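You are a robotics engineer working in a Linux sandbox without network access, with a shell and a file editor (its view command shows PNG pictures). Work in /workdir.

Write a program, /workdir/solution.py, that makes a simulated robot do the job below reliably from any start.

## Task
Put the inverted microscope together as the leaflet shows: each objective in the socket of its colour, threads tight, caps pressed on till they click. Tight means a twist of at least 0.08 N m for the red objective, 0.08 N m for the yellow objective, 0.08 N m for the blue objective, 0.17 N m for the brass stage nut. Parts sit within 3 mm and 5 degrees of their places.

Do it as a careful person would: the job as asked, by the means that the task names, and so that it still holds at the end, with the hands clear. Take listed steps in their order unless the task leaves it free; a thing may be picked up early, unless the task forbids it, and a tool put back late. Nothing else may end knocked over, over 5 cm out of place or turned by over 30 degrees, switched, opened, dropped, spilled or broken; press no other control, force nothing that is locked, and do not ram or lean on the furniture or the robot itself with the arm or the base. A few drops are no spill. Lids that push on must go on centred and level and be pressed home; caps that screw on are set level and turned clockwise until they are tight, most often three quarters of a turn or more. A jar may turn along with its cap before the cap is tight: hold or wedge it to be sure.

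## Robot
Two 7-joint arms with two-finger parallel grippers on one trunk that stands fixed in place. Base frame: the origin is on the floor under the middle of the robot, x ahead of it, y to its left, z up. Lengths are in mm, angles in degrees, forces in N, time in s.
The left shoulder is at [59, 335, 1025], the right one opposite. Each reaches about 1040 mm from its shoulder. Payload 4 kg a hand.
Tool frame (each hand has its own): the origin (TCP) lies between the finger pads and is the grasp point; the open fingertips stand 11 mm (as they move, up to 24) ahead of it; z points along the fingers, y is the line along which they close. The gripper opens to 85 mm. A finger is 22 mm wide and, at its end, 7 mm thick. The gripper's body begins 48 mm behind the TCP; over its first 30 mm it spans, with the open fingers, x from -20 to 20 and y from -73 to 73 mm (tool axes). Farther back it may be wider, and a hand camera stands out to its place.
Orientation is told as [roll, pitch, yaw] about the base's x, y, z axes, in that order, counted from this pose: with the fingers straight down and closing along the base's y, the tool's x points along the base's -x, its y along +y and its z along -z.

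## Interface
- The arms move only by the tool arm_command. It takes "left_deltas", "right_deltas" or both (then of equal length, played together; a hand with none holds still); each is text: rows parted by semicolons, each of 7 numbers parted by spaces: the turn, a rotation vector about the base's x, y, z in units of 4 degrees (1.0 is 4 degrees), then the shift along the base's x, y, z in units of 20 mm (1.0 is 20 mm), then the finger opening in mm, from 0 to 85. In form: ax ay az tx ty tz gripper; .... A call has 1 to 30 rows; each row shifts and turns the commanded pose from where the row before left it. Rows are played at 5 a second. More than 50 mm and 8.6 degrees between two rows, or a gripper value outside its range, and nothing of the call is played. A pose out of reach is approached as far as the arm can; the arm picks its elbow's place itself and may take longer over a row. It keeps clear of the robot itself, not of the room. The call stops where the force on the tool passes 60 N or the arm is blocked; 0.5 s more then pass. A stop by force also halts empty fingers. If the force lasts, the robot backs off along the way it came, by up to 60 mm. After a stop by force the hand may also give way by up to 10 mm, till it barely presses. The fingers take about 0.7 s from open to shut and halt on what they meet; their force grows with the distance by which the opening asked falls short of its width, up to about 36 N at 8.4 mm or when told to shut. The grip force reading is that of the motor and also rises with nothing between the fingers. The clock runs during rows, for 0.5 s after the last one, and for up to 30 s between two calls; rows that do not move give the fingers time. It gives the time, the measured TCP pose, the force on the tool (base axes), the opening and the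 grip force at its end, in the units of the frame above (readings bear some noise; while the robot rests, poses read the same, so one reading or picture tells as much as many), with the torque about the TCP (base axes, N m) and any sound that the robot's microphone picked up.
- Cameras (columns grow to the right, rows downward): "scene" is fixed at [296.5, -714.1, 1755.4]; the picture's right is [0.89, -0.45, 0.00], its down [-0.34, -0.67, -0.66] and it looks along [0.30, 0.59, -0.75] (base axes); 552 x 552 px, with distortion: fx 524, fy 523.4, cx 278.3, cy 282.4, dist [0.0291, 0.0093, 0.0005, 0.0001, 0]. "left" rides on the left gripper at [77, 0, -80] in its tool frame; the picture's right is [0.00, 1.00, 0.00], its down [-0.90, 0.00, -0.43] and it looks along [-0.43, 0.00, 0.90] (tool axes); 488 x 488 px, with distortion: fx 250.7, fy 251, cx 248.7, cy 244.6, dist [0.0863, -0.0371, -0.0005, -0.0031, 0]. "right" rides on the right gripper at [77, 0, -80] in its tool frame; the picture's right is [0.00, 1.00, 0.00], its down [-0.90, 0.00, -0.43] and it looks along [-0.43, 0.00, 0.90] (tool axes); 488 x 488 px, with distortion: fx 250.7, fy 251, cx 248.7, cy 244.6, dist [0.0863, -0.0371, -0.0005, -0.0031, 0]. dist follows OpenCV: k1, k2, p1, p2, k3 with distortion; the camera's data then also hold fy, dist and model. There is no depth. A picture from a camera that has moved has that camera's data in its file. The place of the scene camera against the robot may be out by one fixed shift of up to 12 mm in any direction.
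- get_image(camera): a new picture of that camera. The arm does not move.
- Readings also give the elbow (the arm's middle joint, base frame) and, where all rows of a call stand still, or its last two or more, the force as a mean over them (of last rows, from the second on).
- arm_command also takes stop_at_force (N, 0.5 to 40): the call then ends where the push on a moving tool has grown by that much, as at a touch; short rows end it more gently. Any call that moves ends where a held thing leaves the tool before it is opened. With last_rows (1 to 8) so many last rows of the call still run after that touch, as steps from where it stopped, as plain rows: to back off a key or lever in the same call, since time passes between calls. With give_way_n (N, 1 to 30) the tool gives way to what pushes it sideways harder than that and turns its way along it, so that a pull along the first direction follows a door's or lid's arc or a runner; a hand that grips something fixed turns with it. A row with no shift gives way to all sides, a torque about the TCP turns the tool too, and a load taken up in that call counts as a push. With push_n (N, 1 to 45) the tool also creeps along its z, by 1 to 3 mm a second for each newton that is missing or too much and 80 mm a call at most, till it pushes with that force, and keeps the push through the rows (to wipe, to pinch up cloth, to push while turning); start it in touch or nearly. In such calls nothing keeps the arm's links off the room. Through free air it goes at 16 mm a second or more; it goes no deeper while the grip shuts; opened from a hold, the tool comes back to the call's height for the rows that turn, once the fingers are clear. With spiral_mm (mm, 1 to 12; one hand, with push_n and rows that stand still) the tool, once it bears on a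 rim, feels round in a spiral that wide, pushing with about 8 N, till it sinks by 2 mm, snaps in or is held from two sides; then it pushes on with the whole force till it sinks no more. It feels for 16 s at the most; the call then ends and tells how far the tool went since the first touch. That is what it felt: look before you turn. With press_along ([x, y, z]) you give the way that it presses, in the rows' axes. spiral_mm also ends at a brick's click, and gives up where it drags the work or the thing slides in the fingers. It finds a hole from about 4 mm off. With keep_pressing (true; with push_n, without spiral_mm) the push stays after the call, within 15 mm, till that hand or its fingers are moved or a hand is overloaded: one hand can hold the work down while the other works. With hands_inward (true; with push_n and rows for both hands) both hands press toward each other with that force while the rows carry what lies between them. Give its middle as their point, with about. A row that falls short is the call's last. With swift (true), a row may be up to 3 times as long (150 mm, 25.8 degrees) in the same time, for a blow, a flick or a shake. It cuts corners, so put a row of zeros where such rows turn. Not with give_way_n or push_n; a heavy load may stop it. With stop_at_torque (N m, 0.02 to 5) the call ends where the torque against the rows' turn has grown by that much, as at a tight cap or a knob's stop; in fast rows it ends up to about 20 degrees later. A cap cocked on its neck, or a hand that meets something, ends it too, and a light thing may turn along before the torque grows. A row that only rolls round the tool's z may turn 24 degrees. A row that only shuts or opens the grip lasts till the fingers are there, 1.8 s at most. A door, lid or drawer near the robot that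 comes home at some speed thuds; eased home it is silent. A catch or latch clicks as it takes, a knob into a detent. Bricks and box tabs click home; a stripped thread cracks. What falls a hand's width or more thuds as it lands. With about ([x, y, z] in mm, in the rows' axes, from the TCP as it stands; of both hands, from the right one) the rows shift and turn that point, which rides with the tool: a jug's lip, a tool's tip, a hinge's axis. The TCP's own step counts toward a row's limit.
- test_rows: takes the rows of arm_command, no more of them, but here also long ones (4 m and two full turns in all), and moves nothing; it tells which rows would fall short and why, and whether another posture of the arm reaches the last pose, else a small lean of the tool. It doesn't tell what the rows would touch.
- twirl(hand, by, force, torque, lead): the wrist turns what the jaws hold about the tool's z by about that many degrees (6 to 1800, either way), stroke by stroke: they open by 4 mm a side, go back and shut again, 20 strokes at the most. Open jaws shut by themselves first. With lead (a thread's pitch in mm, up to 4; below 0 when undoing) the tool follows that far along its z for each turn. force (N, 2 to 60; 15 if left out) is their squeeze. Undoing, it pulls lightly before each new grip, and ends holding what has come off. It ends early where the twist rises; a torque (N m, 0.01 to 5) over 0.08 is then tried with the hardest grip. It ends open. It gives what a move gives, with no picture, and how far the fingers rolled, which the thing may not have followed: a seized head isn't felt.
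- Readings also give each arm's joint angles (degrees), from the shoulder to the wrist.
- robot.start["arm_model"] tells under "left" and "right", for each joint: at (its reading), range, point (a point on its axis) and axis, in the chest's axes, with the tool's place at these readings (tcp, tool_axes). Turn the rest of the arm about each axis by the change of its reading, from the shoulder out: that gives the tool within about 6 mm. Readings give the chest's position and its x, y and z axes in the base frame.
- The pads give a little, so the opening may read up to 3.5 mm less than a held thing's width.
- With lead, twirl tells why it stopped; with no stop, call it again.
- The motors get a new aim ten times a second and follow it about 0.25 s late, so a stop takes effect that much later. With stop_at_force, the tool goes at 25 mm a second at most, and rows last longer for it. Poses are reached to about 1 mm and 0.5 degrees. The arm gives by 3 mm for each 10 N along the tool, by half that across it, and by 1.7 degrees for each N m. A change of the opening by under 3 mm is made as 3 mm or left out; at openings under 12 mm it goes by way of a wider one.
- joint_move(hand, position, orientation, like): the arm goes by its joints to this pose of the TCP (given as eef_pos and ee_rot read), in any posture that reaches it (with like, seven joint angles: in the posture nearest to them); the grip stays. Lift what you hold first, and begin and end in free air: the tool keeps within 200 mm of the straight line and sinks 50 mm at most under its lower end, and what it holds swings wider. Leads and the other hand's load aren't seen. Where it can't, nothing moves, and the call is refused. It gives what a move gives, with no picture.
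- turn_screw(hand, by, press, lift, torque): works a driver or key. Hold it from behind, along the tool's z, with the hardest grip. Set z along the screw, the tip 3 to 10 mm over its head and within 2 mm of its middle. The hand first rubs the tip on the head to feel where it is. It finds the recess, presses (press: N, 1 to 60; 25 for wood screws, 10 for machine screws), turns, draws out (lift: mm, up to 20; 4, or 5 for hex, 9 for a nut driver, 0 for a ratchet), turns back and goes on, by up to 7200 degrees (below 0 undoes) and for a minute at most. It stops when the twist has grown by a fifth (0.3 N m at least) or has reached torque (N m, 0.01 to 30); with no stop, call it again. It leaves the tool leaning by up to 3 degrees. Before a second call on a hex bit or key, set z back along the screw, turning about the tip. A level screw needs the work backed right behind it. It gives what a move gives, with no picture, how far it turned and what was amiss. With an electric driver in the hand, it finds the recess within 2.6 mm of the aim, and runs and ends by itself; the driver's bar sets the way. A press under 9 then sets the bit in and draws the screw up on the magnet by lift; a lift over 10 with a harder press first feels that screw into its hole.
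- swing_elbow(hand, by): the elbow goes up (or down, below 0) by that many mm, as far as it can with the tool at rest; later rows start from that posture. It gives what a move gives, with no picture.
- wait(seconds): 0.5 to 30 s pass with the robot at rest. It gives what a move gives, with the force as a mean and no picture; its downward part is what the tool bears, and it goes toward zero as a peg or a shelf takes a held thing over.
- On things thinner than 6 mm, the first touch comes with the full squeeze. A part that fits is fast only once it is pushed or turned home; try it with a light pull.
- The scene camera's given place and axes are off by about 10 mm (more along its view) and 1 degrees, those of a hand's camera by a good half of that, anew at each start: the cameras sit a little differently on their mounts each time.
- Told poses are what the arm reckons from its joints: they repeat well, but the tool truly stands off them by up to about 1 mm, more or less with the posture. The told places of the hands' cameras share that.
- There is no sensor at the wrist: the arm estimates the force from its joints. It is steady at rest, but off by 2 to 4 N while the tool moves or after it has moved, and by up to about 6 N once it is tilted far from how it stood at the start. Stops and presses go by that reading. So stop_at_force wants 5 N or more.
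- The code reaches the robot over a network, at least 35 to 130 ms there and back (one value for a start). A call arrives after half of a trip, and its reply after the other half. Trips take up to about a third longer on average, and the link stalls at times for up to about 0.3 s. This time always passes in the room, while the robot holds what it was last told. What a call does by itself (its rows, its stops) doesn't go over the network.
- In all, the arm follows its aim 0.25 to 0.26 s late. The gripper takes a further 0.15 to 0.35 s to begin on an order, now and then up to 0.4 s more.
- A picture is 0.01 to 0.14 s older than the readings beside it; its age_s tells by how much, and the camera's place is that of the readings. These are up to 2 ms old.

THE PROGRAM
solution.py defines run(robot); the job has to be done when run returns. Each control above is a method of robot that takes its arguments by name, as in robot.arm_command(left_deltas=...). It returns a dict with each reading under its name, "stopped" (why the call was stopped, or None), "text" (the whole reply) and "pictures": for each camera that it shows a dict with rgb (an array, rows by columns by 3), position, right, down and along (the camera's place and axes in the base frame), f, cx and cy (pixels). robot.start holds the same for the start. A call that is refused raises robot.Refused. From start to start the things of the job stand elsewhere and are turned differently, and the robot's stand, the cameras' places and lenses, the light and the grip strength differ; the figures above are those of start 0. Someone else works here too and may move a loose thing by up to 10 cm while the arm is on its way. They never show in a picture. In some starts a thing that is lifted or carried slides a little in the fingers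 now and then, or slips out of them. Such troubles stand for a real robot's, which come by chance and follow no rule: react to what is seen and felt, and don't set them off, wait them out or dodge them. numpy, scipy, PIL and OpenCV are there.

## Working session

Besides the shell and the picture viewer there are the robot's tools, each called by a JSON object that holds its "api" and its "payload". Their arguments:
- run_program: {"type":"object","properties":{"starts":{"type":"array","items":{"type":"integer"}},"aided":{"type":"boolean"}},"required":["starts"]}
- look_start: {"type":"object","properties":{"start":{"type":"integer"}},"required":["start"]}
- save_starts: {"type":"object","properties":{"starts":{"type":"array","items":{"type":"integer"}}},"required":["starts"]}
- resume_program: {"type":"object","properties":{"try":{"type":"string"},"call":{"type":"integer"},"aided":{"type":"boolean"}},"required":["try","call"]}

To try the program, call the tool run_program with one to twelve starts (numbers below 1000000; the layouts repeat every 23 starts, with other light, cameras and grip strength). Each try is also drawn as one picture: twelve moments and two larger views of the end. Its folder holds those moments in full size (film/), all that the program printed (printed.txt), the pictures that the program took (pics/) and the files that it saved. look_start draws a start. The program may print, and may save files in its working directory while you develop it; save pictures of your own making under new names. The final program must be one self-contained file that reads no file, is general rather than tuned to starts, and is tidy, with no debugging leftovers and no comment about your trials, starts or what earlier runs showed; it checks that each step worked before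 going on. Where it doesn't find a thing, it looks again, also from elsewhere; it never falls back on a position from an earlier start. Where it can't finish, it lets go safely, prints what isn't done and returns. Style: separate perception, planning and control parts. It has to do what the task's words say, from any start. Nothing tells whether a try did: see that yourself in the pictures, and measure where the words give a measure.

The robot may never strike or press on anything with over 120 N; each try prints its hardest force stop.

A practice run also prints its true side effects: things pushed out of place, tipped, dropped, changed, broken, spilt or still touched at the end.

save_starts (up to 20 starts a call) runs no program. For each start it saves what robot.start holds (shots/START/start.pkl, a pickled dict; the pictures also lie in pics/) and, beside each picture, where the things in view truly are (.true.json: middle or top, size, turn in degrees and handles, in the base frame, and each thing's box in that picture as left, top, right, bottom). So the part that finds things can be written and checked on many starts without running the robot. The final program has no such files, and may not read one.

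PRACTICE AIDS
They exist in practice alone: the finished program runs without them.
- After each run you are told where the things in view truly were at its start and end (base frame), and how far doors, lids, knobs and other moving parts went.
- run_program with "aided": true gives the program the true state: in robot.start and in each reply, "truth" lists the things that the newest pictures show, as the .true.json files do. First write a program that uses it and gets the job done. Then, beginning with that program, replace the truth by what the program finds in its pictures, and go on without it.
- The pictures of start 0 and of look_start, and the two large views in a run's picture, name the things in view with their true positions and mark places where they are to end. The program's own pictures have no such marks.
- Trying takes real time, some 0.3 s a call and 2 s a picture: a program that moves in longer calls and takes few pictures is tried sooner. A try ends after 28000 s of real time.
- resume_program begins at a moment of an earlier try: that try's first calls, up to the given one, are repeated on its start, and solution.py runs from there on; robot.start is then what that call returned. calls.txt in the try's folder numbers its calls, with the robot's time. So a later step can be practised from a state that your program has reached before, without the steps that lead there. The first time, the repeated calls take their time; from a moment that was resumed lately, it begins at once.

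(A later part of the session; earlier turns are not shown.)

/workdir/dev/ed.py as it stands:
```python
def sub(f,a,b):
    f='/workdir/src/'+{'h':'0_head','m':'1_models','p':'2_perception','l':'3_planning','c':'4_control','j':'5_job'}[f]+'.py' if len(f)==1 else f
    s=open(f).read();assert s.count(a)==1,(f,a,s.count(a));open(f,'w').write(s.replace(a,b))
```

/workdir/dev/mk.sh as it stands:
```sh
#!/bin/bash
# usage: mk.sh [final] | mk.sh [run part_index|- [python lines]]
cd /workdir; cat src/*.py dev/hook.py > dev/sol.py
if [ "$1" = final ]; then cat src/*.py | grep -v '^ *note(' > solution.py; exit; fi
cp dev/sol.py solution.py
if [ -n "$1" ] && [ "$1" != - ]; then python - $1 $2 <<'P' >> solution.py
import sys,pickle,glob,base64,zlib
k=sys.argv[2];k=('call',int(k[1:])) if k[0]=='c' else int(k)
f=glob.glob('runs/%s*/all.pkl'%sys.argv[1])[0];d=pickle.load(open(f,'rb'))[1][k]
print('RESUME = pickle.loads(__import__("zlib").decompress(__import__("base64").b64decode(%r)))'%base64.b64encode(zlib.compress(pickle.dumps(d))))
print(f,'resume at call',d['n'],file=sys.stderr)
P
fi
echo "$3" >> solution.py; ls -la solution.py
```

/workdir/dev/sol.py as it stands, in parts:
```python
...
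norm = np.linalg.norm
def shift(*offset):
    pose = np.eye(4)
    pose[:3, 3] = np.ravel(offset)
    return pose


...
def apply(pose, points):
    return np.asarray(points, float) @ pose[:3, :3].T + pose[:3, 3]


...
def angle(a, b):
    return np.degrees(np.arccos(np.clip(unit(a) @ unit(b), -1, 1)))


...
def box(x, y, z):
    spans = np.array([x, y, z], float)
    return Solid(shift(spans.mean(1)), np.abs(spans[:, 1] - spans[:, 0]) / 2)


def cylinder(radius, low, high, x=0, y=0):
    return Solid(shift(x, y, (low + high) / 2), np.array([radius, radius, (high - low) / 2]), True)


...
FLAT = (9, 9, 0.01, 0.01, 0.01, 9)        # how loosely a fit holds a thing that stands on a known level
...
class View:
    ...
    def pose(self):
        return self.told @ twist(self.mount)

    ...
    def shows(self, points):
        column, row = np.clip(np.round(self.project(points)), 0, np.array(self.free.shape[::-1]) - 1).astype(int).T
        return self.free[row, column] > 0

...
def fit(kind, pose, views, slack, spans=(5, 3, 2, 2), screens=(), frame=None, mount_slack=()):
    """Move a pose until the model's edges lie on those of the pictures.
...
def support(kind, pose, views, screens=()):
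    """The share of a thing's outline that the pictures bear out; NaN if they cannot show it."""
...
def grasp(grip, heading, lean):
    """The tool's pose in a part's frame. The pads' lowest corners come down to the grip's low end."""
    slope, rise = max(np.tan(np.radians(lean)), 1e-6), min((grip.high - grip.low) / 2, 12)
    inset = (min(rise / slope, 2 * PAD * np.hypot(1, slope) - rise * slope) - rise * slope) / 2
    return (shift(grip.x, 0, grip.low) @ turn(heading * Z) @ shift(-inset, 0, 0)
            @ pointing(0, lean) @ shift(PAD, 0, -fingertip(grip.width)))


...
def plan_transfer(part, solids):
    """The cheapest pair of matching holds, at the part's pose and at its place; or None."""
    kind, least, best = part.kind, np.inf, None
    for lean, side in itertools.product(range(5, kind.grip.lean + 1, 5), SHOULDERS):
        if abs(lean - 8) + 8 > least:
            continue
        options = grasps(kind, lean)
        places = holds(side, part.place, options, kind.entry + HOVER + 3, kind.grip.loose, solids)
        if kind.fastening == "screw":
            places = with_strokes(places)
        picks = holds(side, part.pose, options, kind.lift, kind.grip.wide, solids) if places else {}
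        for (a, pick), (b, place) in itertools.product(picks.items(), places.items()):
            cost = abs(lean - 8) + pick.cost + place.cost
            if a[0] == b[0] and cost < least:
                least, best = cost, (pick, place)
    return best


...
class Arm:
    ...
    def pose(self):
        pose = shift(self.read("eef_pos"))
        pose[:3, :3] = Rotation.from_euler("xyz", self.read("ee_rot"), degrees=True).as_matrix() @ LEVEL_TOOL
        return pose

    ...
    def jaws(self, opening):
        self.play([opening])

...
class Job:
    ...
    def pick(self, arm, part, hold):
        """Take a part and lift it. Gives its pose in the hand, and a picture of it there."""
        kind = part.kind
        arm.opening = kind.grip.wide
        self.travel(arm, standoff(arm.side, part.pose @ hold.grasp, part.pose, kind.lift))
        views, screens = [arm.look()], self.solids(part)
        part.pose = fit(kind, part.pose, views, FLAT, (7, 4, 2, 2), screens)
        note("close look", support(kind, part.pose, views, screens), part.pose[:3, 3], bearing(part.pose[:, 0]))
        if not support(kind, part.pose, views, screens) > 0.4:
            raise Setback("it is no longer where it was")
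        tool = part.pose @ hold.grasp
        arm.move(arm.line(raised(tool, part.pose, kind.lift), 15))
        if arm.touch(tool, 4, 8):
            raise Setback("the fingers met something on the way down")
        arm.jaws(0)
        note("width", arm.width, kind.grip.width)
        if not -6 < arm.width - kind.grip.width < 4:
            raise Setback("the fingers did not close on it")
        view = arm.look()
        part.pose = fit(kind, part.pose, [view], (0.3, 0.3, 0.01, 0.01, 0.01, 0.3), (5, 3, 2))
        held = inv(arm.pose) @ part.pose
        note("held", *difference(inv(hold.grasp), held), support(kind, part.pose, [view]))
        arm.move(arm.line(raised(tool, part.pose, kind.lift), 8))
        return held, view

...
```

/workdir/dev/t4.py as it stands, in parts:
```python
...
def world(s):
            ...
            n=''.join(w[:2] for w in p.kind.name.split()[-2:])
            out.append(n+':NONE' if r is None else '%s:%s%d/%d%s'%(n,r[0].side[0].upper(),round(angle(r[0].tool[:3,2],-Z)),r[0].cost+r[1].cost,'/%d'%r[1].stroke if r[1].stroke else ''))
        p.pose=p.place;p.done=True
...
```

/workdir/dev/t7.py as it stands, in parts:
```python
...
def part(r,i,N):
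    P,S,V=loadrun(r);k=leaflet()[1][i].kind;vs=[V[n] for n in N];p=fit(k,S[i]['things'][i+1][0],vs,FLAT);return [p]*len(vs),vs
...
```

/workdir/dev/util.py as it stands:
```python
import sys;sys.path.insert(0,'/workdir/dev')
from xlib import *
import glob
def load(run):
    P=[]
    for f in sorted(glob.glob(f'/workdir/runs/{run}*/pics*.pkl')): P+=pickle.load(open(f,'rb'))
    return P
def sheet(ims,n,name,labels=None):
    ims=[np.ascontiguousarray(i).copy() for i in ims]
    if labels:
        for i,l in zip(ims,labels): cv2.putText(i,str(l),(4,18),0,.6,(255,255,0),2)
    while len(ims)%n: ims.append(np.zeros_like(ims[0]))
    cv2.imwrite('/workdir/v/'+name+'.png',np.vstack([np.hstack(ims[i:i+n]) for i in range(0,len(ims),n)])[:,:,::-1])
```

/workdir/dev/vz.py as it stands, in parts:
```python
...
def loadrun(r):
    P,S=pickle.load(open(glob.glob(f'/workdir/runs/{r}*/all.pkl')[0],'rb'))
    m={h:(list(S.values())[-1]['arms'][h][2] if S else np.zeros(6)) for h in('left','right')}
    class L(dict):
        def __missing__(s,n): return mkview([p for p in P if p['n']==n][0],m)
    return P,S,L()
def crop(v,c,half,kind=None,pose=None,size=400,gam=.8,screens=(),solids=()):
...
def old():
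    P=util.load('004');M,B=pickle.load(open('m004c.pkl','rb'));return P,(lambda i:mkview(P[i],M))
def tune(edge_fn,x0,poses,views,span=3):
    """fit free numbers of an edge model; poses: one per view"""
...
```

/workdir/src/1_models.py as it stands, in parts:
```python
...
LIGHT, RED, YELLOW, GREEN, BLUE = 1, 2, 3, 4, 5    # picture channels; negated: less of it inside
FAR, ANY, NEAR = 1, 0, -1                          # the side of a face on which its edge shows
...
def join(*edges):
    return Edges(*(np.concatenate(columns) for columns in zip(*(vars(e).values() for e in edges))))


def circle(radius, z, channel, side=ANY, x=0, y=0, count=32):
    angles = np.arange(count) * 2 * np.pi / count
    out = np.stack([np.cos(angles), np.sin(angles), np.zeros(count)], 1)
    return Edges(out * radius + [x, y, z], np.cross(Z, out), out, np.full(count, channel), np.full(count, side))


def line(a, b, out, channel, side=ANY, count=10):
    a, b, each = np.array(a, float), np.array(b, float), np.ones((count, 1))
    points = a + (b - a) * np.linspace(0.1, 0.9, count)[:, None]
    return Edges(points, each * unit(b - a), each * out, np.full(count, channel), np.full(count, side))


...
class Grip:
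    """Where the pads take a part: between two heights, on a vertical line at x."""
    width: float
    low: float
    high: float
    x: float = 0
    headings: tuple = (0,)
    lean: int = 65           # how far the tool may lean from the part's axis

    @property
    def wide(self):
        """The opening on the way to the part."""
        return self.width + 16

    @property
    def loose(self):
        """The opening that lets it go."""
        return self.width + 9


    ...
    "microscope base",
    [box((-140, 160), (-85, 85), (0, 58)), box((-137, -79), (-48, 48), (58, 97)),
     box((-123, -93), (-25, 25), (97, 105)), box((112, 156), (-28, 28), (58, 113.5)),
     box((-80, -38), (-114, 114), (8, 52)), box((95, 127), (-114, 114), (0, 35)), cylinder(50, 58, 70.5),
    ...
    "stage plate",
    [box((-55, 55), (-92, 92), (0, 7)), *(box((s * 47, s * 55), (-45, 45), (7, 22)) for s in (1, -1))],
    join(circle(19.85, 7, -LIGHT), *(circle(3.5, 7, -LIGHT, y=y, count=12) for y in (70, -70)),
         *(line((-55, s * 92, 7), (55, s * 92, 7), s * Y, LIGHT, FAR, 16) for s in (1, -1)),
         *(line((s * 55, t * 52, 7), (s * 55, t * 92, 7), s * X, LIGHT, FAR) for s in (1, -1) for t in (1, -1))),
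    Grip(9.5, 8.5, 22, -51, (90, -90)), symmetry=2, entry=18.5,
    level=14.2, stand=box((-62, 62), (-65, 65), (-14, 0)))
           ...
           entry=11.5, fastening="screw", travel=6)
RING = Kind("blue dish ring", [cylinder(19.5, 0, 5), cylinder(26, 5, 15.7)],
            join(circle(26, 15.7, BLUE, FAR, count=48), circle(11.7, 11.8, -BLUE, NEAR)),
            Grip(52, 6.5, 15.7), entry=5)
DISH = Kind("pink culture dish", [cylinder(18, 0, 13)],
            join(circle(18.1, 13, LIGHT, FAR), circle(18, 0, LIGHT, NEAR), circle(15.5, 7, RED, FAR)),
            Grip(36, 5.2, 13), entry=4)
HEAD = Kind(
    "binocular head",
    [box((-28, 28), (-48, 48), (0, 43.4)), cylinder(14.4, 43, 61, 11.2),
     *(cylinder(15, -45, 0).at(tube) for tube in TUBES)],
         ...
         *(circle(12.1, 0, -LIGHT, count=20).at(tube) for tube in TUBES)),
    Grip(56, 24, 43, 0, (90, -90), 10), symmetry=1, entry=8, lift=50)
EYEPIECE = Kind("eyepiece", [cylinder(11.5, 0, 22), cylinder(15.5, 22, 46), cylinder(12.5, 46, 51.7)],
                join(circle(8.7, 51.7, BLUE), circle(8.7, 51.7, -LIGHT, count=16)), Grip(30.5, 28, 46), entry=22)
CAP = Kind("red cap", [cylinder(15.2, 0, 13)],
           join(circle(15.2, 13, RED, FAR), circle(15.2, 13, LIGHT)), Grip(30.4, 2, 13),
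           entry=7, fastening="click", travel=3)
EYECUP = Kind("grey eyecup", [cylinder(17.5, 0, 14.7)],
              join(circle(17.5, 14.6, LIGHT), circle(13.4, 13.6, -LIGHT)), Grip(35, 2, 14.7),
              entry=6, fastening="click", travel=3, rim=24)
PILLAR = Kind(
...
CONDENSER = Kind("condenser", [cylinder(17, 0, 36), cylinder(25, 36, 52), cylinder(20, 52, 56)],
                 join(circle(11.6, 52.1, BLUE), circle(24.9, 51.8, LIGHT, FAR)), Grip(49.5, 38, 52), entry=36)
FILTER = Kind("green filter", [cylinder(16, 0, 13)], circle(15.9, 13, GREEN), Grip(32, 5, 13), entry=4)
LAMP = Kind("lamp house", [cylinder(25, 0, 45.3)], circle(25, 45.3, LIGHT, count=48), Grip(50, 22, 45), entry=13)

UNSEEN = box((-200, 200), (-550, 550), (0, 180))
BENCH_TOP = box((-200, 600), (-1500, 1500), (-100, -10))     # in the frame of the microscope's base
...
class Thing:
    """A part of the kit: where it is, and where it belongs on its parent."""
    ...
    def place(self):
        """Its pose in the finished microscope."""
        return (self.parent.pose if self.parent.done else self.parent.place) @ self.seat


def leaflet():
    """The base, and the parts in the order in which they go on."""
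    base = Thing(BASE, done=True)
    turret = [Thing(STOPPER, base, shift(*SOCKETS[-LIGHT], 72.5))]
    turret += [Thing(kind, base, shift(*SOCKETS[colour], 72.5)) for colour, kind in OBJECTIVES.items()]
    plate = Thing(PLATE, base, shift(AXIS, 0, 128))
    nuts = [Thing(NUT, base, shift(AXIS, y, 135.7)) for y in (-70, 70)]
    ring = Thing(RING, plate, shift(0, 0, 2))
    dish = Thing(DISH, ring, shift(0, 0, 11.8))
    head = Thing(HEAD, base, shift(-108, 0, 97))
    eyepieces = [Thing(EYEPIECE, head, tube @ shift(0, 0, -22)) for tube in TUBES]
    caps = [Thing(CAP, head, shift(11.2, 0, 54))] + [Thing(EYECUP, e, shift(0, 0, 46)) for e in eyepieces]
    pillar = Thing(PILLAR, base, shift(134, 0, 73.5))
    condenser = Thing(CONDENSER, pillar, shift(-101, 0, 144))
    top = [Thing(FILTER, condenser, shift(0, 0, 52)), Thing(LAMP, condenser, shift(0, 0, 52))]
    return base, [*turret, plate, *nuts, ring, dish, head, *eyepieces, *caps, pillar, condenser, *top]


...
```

View /workdir/start0/pics/000_scene.png

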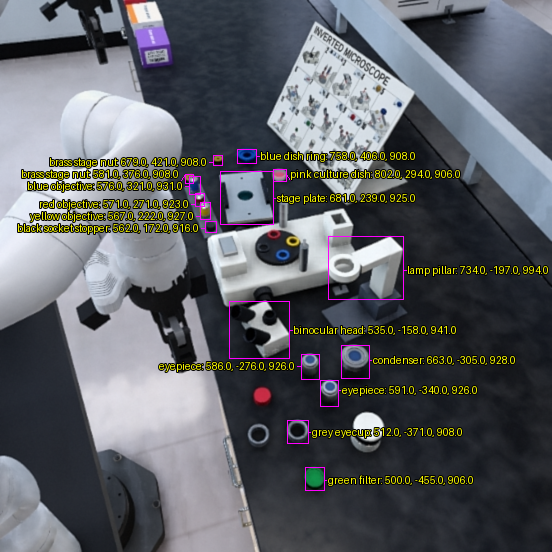

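```bash
cd /workdir && ls runs/012_start2 runs/012_start2/pics | head -30; cat runs/012_start2/printed.txt | cut -c1-220 | head -220; ls v
```

```text
runs/012_start2:
all.pkl
calls.txt
film
film.png
log.txt
pics
printed.txt
solution.py

runs/012_start2/pics:
000_left.json
000_left.png
000_right.json
000_right.png
000_scene.json
000_scene.png
005_scene.json
005_scene.png
008_right.json
008_right.png
010_right.json
010_right.png
013_right.json
013_right.png
015_right.json
015_right.png
018_right.json
018_right.png
020_right.json
   spot 0.98 [650.1  211.57 901.23] 12.00
   spot 1.00 [640.18 210.97 898.01] 10.86
   spot 1.00 [639.16 205.88 896.56] 10.71
   spot 1.00 [636.67 205.83 895.51] 10.64
   spot 1.00 [631.98 207.14 893.82] 10.64
   spot 1.00 [630.   212.45 894.51] 10.64
   spot 1.00 [635.67 206.2  893.78] 10.58
   spot 1.00 [632.51 208.51 897.16] 10.77
   spot 1.00 [633.41 209.84 896.76] 10.90
   spot 1.00 [635.49 211.44 897.56] 10.96
   spot 1.00 [635.02 212.01 898.24] 10.75
   spot 1.00 [637.37 210.11 898.11] 10.72
   spot 1.00 [633.44 212.17 896.41] 10.85
   found blue objective 1.00 [465.02 476.3  906.5 ] 0.00
   found stage plate 1.00 [574.59 444.25 914.2 ] 7.96
   found brass stage nut 1.00 [475.62 630.16 900.  ] 0.00
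   found brass stage nut 1.00 [514.96 593.41 900.  ] 0.00
   found blue dish ring 1.00 [603.82 637.88 900.  ] 0.02
   found eyepiece 1.00 [ 618.35 -161.69  900.  ] 0.01
   found eyepiece 1.00 [ 653.28 -101.48  900.  ] 0.01
   found grey eyecup 1.00 [ 553.5  -163.57  900.  ] -0.00
   found grey eyecup 1.00 [ 686.63 -284.98  900.  ] 0.00
   found condenser 1.00 [740.65 -66.97 900.  ] 0.00
   found green filter 1.00 [ 641.48 -226.98  900.  ] -0.02
   found red objective 1.00 [474.11 427.14 906.5 ] 0.01
   found yellow objective 1.00 [483.04 377.74 906.5 ] 0.00
   found pink culture dish 0.99 [709.71 520.83 900.  ] -0.00
   found lamp house 0.97 [ 748.3  -156.35  900.  ] -0.06
   found lamp pillar 0.95 [787.9   50.38 904.  ] 8.21
   found red cap 0.92 [590.34 -97.23 900.  ] 0.02
   found binocular head 0.91 [563.    -6.75 900.  ] 16.79
   found black socket stopper 0.69 [785.3  645.41 906.5 ] 0.00
mounts [array([ 1.7 , -2.21, -3.53, -0.42,  0.09, -0.2 ]), array([-1.48, -3.07, -5.99, -0.28, -0.42, -0.3 ])] [633.41 209.47 900.06] 11.036621907076855
== 4 stage plate call 40 t 75.0 real 122
   plan left 10.00 97.96 -78.96 0
   close look 1.00 [574.59 444.69 914.2 ] 7.81
   width 9.90 9.50
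   held [0.4 1.5 1.4] [-0.1 -0.  -0. ] 0.99
   in hand 3.00 [ 0.06  0.09 -0.2 ] [-0.03 -0.15 -0.04] [-0.06 -0.09  2.3 ] [-0.   -0.33  0.05] 0.83
   parent nudged [-0.    0.01  0.  ] [-0. -0.  0.]
   insert -2.30
   off [-0.2  -0.35 -1.79] [ 0.14 -0.57  0.12]
   inspect 0.93 [-0.08 -0.03  0.  ] [-0.   -0.   -0.07]
   TRUTH [666.0, 216.0, 1039.0] [1028.0, 1050.0] tilt 0 yaw 101.0 mine [ 665.71  215.76 1039.06] 1028.1
== 7 blue dish ring call 59 t 137.0 real 169
   plan left 10.00 30.02 -9.03 0
   close look 1.00 [604.3  638.07 900.  ] 0.04
   width 52.10 52
   held [ 0.62  0.4  -0.12] [ 0.09 -0.1   0.06] 1.00
   in hand 0.13 [-0.13  0.03  0.06] [-0.01 -0.19 -0.  ] [-0.28 -0.01  0.18] [ 0.   -0.32  0.  ] 1.00
   parent nudged [ 0.01 -0.04  0.  ] [0. 0. 0.]
   insert 1.14
   press -0.20 12.00 False
   press -1.60 20.60 False
   off [ 0.28 -0.74 -0.41] [-0.01 -0.7   0.18]
   inspect 1.00 [ 0.19 -0.74 -0.  ] [-0.   -0.    0.01]
   TRUTH [665.0, 215.0, 1039.0] [1031.0, 1047.0] tilt 0 yaw -127.0 mine [ 665.91  214.98 1037.91] 1030.1
== 8 pink culture dish call 78 t 167.0 real 202
   plan left 10.00 10.00 -9.01 0
   close look 0.79 [710.14 520.52 900.  ] -0.00
   width 36.00 36
   held [ 1.2   0.08 -0.23] [ 0.12  0.2  -0.09] 0.96
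   in hand 0.17 [0.12 0.04 0.24] [-0.01  0.7   0.  ] [-0.34  0.01  0.34] [-0.    0.05  0.  ] 0.90
   parent nudged [-0.01 -0.02 -0.  ] [ 0. -0.  0.]
   insert 1.34
   off [0.28 0.44 1.35] [ 0.18 -0.12 -0.18]
   inspect 0.71 [-0.46  0.11 -0.  ] [ 0.  0. -0.]
   TRUTH [665.0, 215.0, 1049.0] [1043.0, 1056.0] tilt 0 yaw -120.0 mine [ 665.45  215.07 1048.36] 1041.9
== 9 binocular head call 93 t 191.7 real 226
   plan left 10.00 -73.21 -78.96 0
   close look 0.81 [563.6   -7.27 900.  ] 17.62
   width 56.40 56
   held [-0.75  0.56  0.65] [0.06 0.1  0.21] 0.72
   in hand 0.41 [-0.47 -0.    0.07] [-0.01 -0.01  0.03] [-0.37  0.02  0.14] [-0.01 -0.07  0.02] 0.73
   parent nudged [-0.17  0.1  -0.  ] [-0. -0. -0.]
   insert -1.04
   press -0.10 7.30 False
   press -1.10 18.70 False
   press -2.50 25.40 False
   off [-0.28 -1.17 -4.05] [0.29 0.07 0.02]
   inspect 0.81 [-0.77 -0.63 -0.  ] [ 0.    0.   -0.95]
   TRUTH [512.0, 187.0, 1037.0] [996.0, 1077.0] tilt 0 yaw -80.0 mine [ 526.51  188.17 1037.51] 997.0
== 10 eyepiece call 115 t 224.5 real 258
   plan right 10.00 20.01 52.39 0
   close look 1.00 [ 618.63 -162.2   900.  ] 0.00
   width 30.40 30.50
   held [-0.02  0.51  0.55] [ 0.32  0.1  -0.1 ] 1.00
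   in hand 0.20 [ 0.53  0.06 -0.82] [ 0.01 -0.13  0.  ] [-0.11  0.04 -0.49] [ 0.01 -0.58  0.  ] 0.91
   parent nudged [-0.01  0.02 -0.  ] [-0.  0. -0.]
   insert -0.68
   press -0.11 13.29 False
   press -0.33 23.22 False
   off [ 0.89  0.89 -0.33] [ 0.13 -0.15  0.3 ]
   inspect 1.00 [-0.36  0.67 -0.2 ] [ 0.01  0.   -0.01]
   TRUTH [472.0, 211.0, 1071.0] [1038.0, 1103.0] tilt 40 yaw -64.0 mine [ 472.3   210.35 1071.09] 1051.3
== 11 eyepiece call 139 t 266.1 real 295
   plan right 10.00 20.01 52.75 0
   close look 1.00 [ 653.15 -101.89  900.  ] 0.00
   width 30.70 30.50
   held [-0.57  0.72  0.15] [-0.12  0.    0.1 ] 1.00
   in hand 0.64 [ 0.11  0.   -0.5 ] [ 0.  -0.3  0. ] [ 0.41  0.08 -0.71] [0.02 0.08 0.  ] 1.00
   parent nudged [ 0.05 -0.    0.  ] [ 0.    0.   -0.01]
   insert -0.43
   press -0.51 13.32 False
   press -0.88 23.95 False
   off [ 1.05  0.48 -0.76] [ 0.15 -0.29  0.26]
   inspect 1.00 [ 0.19 -0.38  0.1 ] [ 0.    0.   -0.01]
   TRUTH [484.0, 150.0, 1071.0] [1041.0, 1100.0] tilt 40 yaw -79.0 mine [ 484.13  148.3  1071.38] 1051.6
== 12 red cap call 157 t 295.9 real 327
   plan left 10.00 -39.98 -19.48 0
   close look 0.97 [590.87 -97.65 900.  ] 0.02
   width 29.40 30.40
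   held [1.15 0.33 0.25] [ 0.   -0.1  -0.02] 1.00
   in hand 0.78 [-0.12  0.04 -0.09] [-0.   -0.55  0.  ] [-0.31 -0.05 -0.04] [ 0.   0.5 -0. ] 0.55
   parent nudged [0.02 0.   0.  ] [0. 0. 0.]
   insert 2.71
     ! 171 {'the left tool went since the first touch': [-1.7, 0.9, 0.2], 'stopped in row 2 (left hand)': 'it sank and bears again, or is held from two sides; the commanded pose is now the measured one'}
   after spiral -4.49
   off [-0.57  0.73 -1.39] [-0.54 -1.18 -0.09]
   press -0.50 10.50 False
   press -0.80 22.10 False
   press -3.30 21.80 False
   press -6.00 23.20 False
   press -0.30 11.10 False
   press -0.40 22.80 False
     ! 185 {'heard': 'snap'}
   press -1.60 33.30 True
   inspect 0.20 [1.72 0.36 0.  ] [-0.  0.  0.]
== 13 grey eyecup call 190 t 355.7 real 399
   plan right 10.00 20.00 52.74 0
   close look 1.00 [ 553.28 -164.37  900.  ] -0.01
   width 16.70 35
.py", line 1222, in run
    Job(robot).assemble()
  File "solution.py", line 1217, in assemble
    self.install(part)
  File "solution.py", line 1277, in install
    _install(job, part)
  File "solution.py", line 1200, in install
    held, view = self.pick(arm, part, pick)
  File "solution.py", line 1135, in pick
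    raise Setback("the fingers did not close on it")
<run_path>.Setback: the fingers did not close on it

END t 369.0 real 409 cpu 70 calls 196 pics 50
a.png
b.png
sc0.png
sc1.png
```

```bash
cd /workdir/dev && cat > e.py <<'E'
from ed import sub
sub('m','''    lean: int = 65           # how far the tool may lean from the part's axis
''','''    lean: int = 65           # how far the tool may lean from the part's axis
    shut: float = 0          # the opening that is asked for to hold it
''')
sub('m','''    [box((-55, 55), (-92, 92), (0, 7)), *(box((s * 47, s * 55), (-45, 45), (7, 22)) for s in (1, -1))],''',
'''    [box((-55, 55), (-92, 92), (0, 7)), *(box((s * 45.8, s * 55), (-44.2, 44.2), (7, 21.5)) for s in (1, -1))],''')
sub('m','''for s in (1, -1) for t in (1, -1))),
    Grip(9.5, 8.5, 22, -51, (90, -90)), symmetry=2, entry=18.5,''','''for s in (1, -1) for t in (1, -1)),
         *(line((s * 45.8, -44, z), (s * 45.8, 44, z), -s * X, -LIGHT, side)
           for s in (1, -1) for z, side in ((21.5, FAR), (7, NEAR)))),
    Grip(9.9, 8.2, 21.5, -50.3, (90, -90)), symmetry=2, entry=18.5,''')
sub('m','''[cylinder(19.5, 0, 5), cylinder(26, 5, 15.7)],
            join(circle(26, 15.7, BLUE, FAR, count=48), circle(11.7, 11.8, -BLUE, NEAR)),
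            Grip(52, 6.5, 15.7), entry=5)''','''[cylinder(19.5, 0, 4.7), cylinder(26, 4.7, 15.4)],
            join(circle(26, 15.4, BLUE, FAR, count=48), circle(26, 4.7, BLUE, NEAR), circle(11.56, 11.5, -BLUE)),
            Grip(52, 6.5, 15.4), entry=4.7)''')
sub('m','Grip(36, 5.2, 13), entry=4)','Grip(36, 5.2, 13, shut=31.5), entry=4)')
sub('m','cylinder(14.4, 43, 61, 11.2)','cylinder(14.4, 43, 60.7, 11.2)')
sub('m','Grip(56, 24, 43, 0, (90, -90), 10)','Grip(56, 28, 86, 0, (90, -90), 10)')
sub('m','''[cylinder(15.2, 0, 13)],
           join(circle(15.2, 13, RED, FAR), circle(15.2, 13, LIGHT)), Grip(30.4, 2, 13),
           entry=7, fastening="click", travel=3)''','''[cylinder(15.1, 0, 13.6)],
           join(circle(15.1, 13.6, RED, FAR), circle(15.1, 0.5, RED, NEAR)), Grip(30, 2, 13.6, shut=25.5),
           entry=8.3, fastening="click", travel=1.2)''')
sub('m','''join(circle(17.5, 14.6, LIGHT), circle(13.4, 13.6, -LIGHT)), Grip(35, 2, 14.7),
              entry=6, fastening="click", travel=3, rim=24)''','''join(circle(17.66, 14.55, LIGHT), circle(13.1, 12.7, -LIGHT)), Grip(35, 2, 14.7, shut=31.5),
              entry=6, fastening="click", travel=1.2, rim=24)''')
sub('m','''[cylinder(16, 0, 13)], circle(15.9, 13, GREEN), Grip(32, 5, 13), entry=4)''','''[cylinder(16, 0, 13)],
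              join(circle(16.05, 12.95, GREEN, FAR), circle(16.05, 0.7, GREEN, NEAR)), Grip(32, 5, 13), entry=4)''')
sub('m','''[cylinder(25, 0, 45.3)], circle(25, 45.3, LIGHT, count=48), Grip(50, 22, 45), entry=13)''','''[cylinder(25, 0, 45.3)],
            join(circle(25, 45.3, LIGHT, FAR, count=48), circle(25, 42, LIGHT, NEAR, count=48)),
            Grip(50, 22, 45), entry=13)''')
sub('m','Thing(RING, plate, shift(0, 0, 2))','Thing(RING, plate, shift(0, 0, 3.1))')
sub('m','Thing(DISH, ring, shift(0, 0, 11.8))','Thing(DISH, ring, shift(0, 0, 12))')
sub('m','shift(-108, 0, 97))','shift(-108, 0, 96))')
sub('m','shift(11.2, 0, 54))','shift(11.2, 0, 52.4))')
sub('m','box((-137, -79), (-48, 48), (58, 97))','box((-137, -79), (-48, 48), (58, 96))')
sub('m','(-25, 25), (97, 105))','(-25, 25), (96, 105))')
sub('l','min((grip.high - grip.low) / 2, 12)','(grip.high - grip.low) / 2')
sub('l','''            cost = abs(lean - 8) + pick.cost + place.cost
''','''            swing = angle((part.pose @ pick.grasp)[:3, 1], (part.place @ place.grasp)[:3, 1])
            cost = abs(lean - 8) + pick.cost + place.cost + swing / 30
''')
sub('j','''        arm.jaws(0)
''','''        arm.jaws(kind.grip.shut)
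''')
E
python e.py; sed -i 's/r\[0\].tool/r[0].grasp/' t4.py; ./mk.sh >/dev/null; cd /workdir/dev; cat > t8.py <<'E'
from vz import *
P,V=old()
def allv(k,c,I):
    vs=[V(i) for i in I];vs=[v for v in vs if v.shows(np.array([[*c,910]]))[0] and norm(v.pose[:3,3]-[*c,910])<330];p=fit(k,shift(*c,900),vs,FLAT);vs=[v for v in vs if support(k,p,[v])>.7];print(k.name,len(vs),p[:3,3]);return [p]*len(vs),vs
a=allv(LAMP,(615.2,-431),range(25,58));tune(lambda x,y,r,z,z0:join(circle(r,z,LIGHT,FAR,x,y),circle(r,z0,LIGHT,NEAR,x,y)),[0,0,25,45.3,42],*a)
ims=[]
for k,c in((LAMP,(615.2,-431)),(CONDENSER,(664.3,-305))):
    ps,vs=allv(k,c,range(25,58));vs=[V(i) for i in range(25,58)];vs=[v for v in vs if v.shows(np.array([[*c,910]]))[0] and norm(v.pose[:3,3]-[*c,910])<300];vs.sort(key=lambda v:-angle(v.pose[:3,3]-ps[0][:3,3],Z));ims+=[crop(v,apply(ps[0],(0,0,k.height*.5)),k.radius*1.9,None,None,330) for v in vs[:4]]
sheet(ims,4,'a')
E
python t8.py; (python t4.py 0 1 2 3 4 5 6 7 8 9 & python t4.py 10 11 12 14 15 16 17 18 19; wait) | sed 's/blob:[^ ]* //; s/reob:[^ ]* //'
```

```text
lamp house 8 [ 615.04 -431.07  900.  ]
tune [ 0.13 -0.13 25.08 45.38 41.38] 199 0.26
lamp house 8 [ 615.04 -431.07  900.  ]
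condenser 14 [ 664.27 -305.09  900.  ]
10 sost:L10/16 yeob:L5/21/120 stpl:L10/14 stnu:L10/31/110 stnu:L10/28/120 diri:L10/17 cudi:L10/24 bihe:L10/21 ey:R10/10 ey:R10/10 reca:L10/16 grey:R10/11 lapi:L35/9 co:L30/19 grfi:L20/30 laho:L40/8 20
11 sost:L10/16 yeob:L10/24/100 stpl:L10/14 stnu:L15/33/90 stnu:L10/29/120 diri:L10/17 cudi:L10/24 bihe:L10/18 ey:R10/10 ey:R10/10 reca:L10/16 grey:R10/11 lapi:L45/9 co:L30/20 grfi:L40/36 laho:L45/8 22
12 sost:L10/15 yeob:L10/26/90 stpl:L10/14 stnu:L15/33/90 stnu:L10/29/120 diri:L10/17 cudi:L10/24 bihe:L10/22 ey:R10/10 ey:R10/10 reca:L10/16 grey:R10/11 lapi:L40/9 co:L35/22 grfi:L30/33 laho:L40/8 20
14 sost:R10/22 yeob:R10/22/120 stpl:R10/11 stnu:R10/28/120 stnu:R10/29/120 diri:R40/19 cudi:R20/24 bihe:R10/12 ey:R10/11 ey:R10/10 reca:R5/17 grey:R10/12 lapi:R20/10 co:R10/17 grfi:R10/23 laho:R15/8 25
15 sost:R10/13 yeob:R20/25/110 stpl:R30/11 stnu:R40/30/120 stnu:L25/38/70 diri:L25/18 cudi:L25/25 bihe:L10/12 ey:R10/10 ey:R10/10 reca:R10/16 grey:R10/11 lapi:R45/9 co:R30/20 grfi:R30/34 laho:R35/8 25
16 sost:L10/15 yeob:L10/24/100 stpl:L10/14 stnu:L15/33/90 stnu:L10/29/120 diri:L10/17 cudi:L10/24 bihe:L10/14 ey:R10/10 ey:R10/10 reca:L10/16 grey:R10/12 lapi:L50/10 co:L40/21 grfi:L25/32 laho:L45/8 22
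17 sost:R10/13 yeob:L10/34/70 stpl:L15/14 stnu:L25/33/90 stnu:L15/32/100 diri:L15/17 cudi:L15/24 bihe:L10/11 ey:R10/12 ey:R10/10 reca:L10/16 grey:R10/11 lapi:R55/9 co:L35/21 grfi:L30/34 laho:R40/8 25
18 sost:L10/16 yeob:L10/24/100 stpl:L10/14 stnu:L15/33/90 stnu:L10/29/120 diri:L10/17 cudi:L10/24 bihe:NONE ey:R10/10 ey:L10/10 reca:R10/17 grey:R10/11 lapi:R55/9 co:L25/19 grfi:L25/32 laho:R40/8 23
19 sost:L10/15 yeob:L5/20/120 stpl:L10/14 stnu:L10/35/80 stnu:L10/28/120 diri:L10/17 cudi:L10/24 bihe:NONE ey:R10/10 ey:R10/10 reca:L10/16 grey:R10/11 lapi:R60/9 co:L25/19 grfi:NONE laho:L40/8 23
0 sost:R10/14 yeob:R20/26/100 stpl:R30/11 stnu:L30/35/80 stnu:L20/35/80 diri:L20/17 cudi:L20/25 bihe:L10/12 ey:R10/11 ey:R10/10 reca:L10/16 grey:R10/11 lapi:R50/9 co:R35/20 grfi:R30/34 laho:R35/8 25
1 sost:L10/15 yeob:L10/28/80 stpl:L10/14 stnu:L20/33/90 stnu:L10/30/110 diri:L10/17 cudi:L10/24 bihe:L10/11 ey:R10/10 ey:R10/10 reca:L10/16 grey:R10/11 lapi:R60/9 co:L30/20 grfi:L25/32 laho:L45/8 23
2 sost:L10/16 yeob:L5/21/120 stpl:L10/14 stnu:L15/32/110 stnu:L10/28/120 diri:L10/17 cudi:L10/24 bihe:L10/12 ey:R10/10 ey:R10/10 reca:L10/16 grey:R10/11 lapi:L35/9 co:L25/19 grfi:L25/32 laho:L40/8 21
3 sost:L10/16 yeob:L20/37/60 stpl:R40/11 stnu:L30/38/70 stnu:L25/35/80 diri:L20/18 cudi:L20/24 bihe:R10/11 ey:R10/10 ey:R10/10 reca:R10/16 grey:R10/11 lapi:L50/9 co:R40/21 grfi:R35/35 laho:R40/8 24
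4 sost:L10/15 yeob:L10/23/100 stpl:L10/14 stnu:L15/33/90 stnu:L10/28/120 diri:L10/17 cudi:L10/24 bihe:L5/40 ey:R10/10 ey:R10/10 reca:L10/16 grey:R10/11 lapi:L40/10 co:L35/20 grfi:L30/34 laho:L45/8 24
5 sost:L10/15 yeob:L10/26/90 stpl:L10/14 stnu:L20/30/110 stnu:L10/29/120 diri:L10/17 cudi:L10/24 bihe:L5/49 ey:R10/10 ey:R10/10 reca:L10/16 grey:R10/11 lapi:L45/10 co:L25/19 grfi:L40/36 laho:L45/8 23
6 sost:L10/16 yeob:L10/24/100 stpl:L10/14 stnu:L15/32/100 stnu:L10/29/120 diri:L10/17 cudi:L10/24 bihe:L10/12 ey:R10/11 ey:R10/10 reca:L10/16 grey:R10/12 lapi:L40/10 co:L30/20 grfi:L35/35 laho:L40/8 23
7 sost:L10/16 yeob:L10/24/100 stpl:L10/14 stnu:L15/33/90 stnu:L10/29/120 diri:L10/17 cudi:L10/24 bihe:L10/16 ey:R10/10 ey:R10/10 reca:L10/16 grey:R10/11 lapi:L45/10 co:L35/20 grfi:L35/37 laho:L40/8 23
8 sost:L10/16 yeob:L10/31/70 stpl:L10/14 stnu:L25/32/100 stnu:L10/33/90 diri:L10/17 cudi:L10/24 bihe:L10/12 ey:R10/10 ey:R10/10 reca:L10/16 grey:R10/11 lapi:L55/9 co:L30/19 grfi:R40/36 laho:R40/8 24
9 sost:L10/18 yeob:L10/28/80 stpl:L10/13 stnu:L20/33/90 stnu:L10/30/110 diri:L10/17 cudi:L15/27 bihe:NONE ey:R10/11 ey:R10/10 reca:L10/16 grey:R10/11 lapi:NONE co:L35/20 grfi:L35/34 laho:L45/8 24
```

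View /workdir/v/a.png

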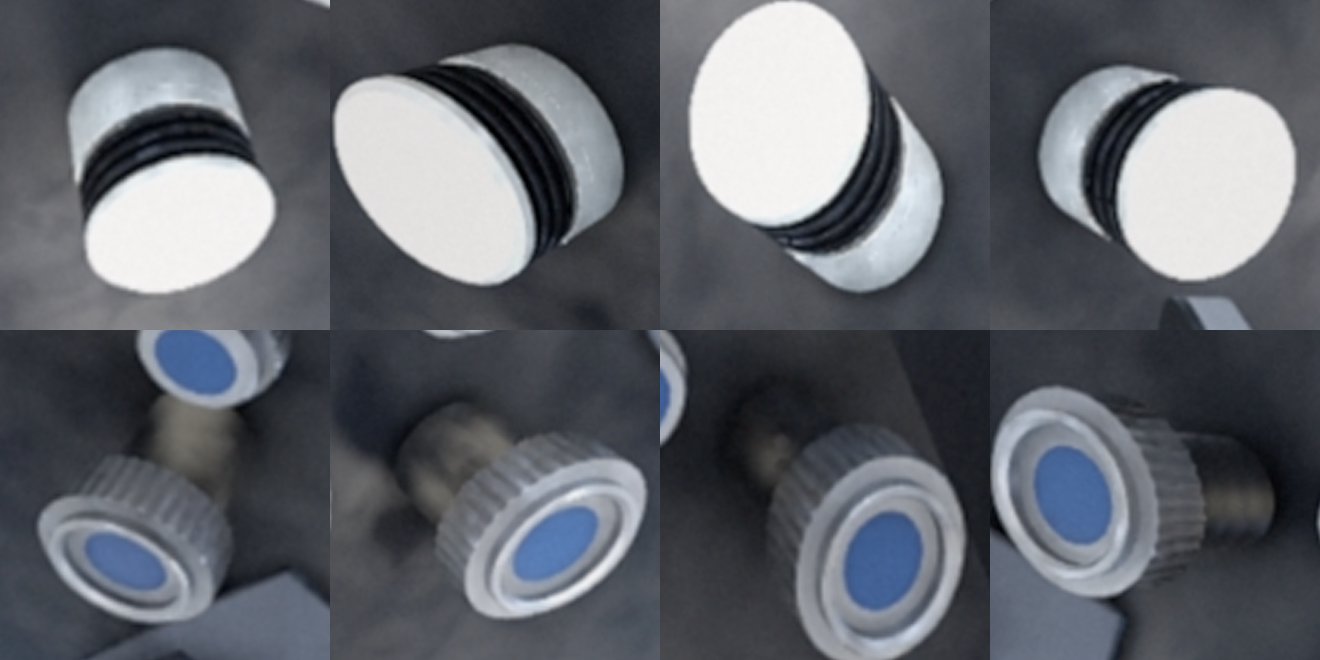

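```bash
cd /workdir/dev && python - <<'E'
from ed import sub
sub('m','circle(25, 42, LIGHT, NEAR, count=48)),','circle(25, 41.4, LIGHT, NEAR, count=48),\n                 circle(25, 0.5, LIGHT, NEAR)),')
E
./mk.sh > /dev/null; cd /workdir/dev; cat > t9.py <<'E'
from vz import *
from t4 import world
ims=[]
for s in (0,2):
    P,S,V=loadrun('012_start%d'%s);base,parts=world(s)
    vs=[V[p['n']] for p in P if not p['tag'] and p['cam']!='scene']
    print([(v.p['n'],v.p['cam'][0]) for v in vs])
    for i,vv in ((0,vs[-3:]),(15,vs[6:9])):
        k=parts[i].kind;p=fit(k,parts[i].pose,vv,FLAT);print(k.name,p[:3,3],support(k,p,vv),[round(support(k,p,[v]),2) for v in vs])
        ims+=[crop(v,apply(p,(0,0,k.height*.8)),60 if i==0 else 200,k,p,330) for v in vv]
sheet(ims,6,'a')
E
python t9.py
```

```text
[(5, 'r'), (7, 'r'), (9, 'r'), (11, 'r'), (13, 'r'), (15, 'r'), (17, 'r'), (19, 'r'), (21, 'r'), (24, 'l'), (26, 'l'), (28, 'l'), (30, 'l'), (32, 'l'), (34, 'l'), (36, 'l'), (38, 'l'), (40, 'l')]
black socket stopper [560.7  171.11 906.  ] 1.0 [nan, nan, np.float64(0.72), np.float64(0.35), np.float64(0.46), np.float64(0.3), np.float64(0.15), nan, nan, nan, nan, np.float64(1.0), np.float64(1.0), np.float64(1.0), np.float64(0.88), np.float64(1.0), np.float64(1.0), nan]
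lamp pillar [ 788.39 -193.13  904.  ] 0.8254497771567487 [np.float64(0.24), np.float64(0.33), nan, nan, nan, np.float64(0.33), np.float64(0.83), nan, nan, np.float64(0.41), np.float64(0.22), np.float64(0.36), nan, nan, nan, nan, nan, nan]
[(5, 'r'), (7, 'r'), (9, 'r'), (11, 'r'), (13, 'r'), (15, 'r'), (17, 'r'), (19, 'r'), (21, 'r'), (24, 'l'), (26, 'l'), (28, 'l'), (30, 'l'), (32, 'l'), (34, 'l'), (36, 'l'), (38, 'l'), (40, 'l')]
black socket stopper [491.99 328.33 906.  ] 1.0 [nan, np.float64(1.0), np.float64(1.0), np.float64(1.0), np.float64(1.0), np.float64(1.0), np.float64(0.04), nan, nan, nan, nan, nan, np.float64(1.0), np.float64(1.0), np.float64(1.0), np.float64(1.0), np.float64(1.0), nan]
lamp pillar [787.93  50.39 904.  ] 0.9550095407586349 [np.float64(0.36), np.float64(0.52), np.float64(0.35), nan, nan, nan, np.float64(1.0), np.float64(0.84), nan, np.float64(0.5), np.float64(0.43), np.float64(0.49), nan, nan, nan, nan, nan, nan]
```

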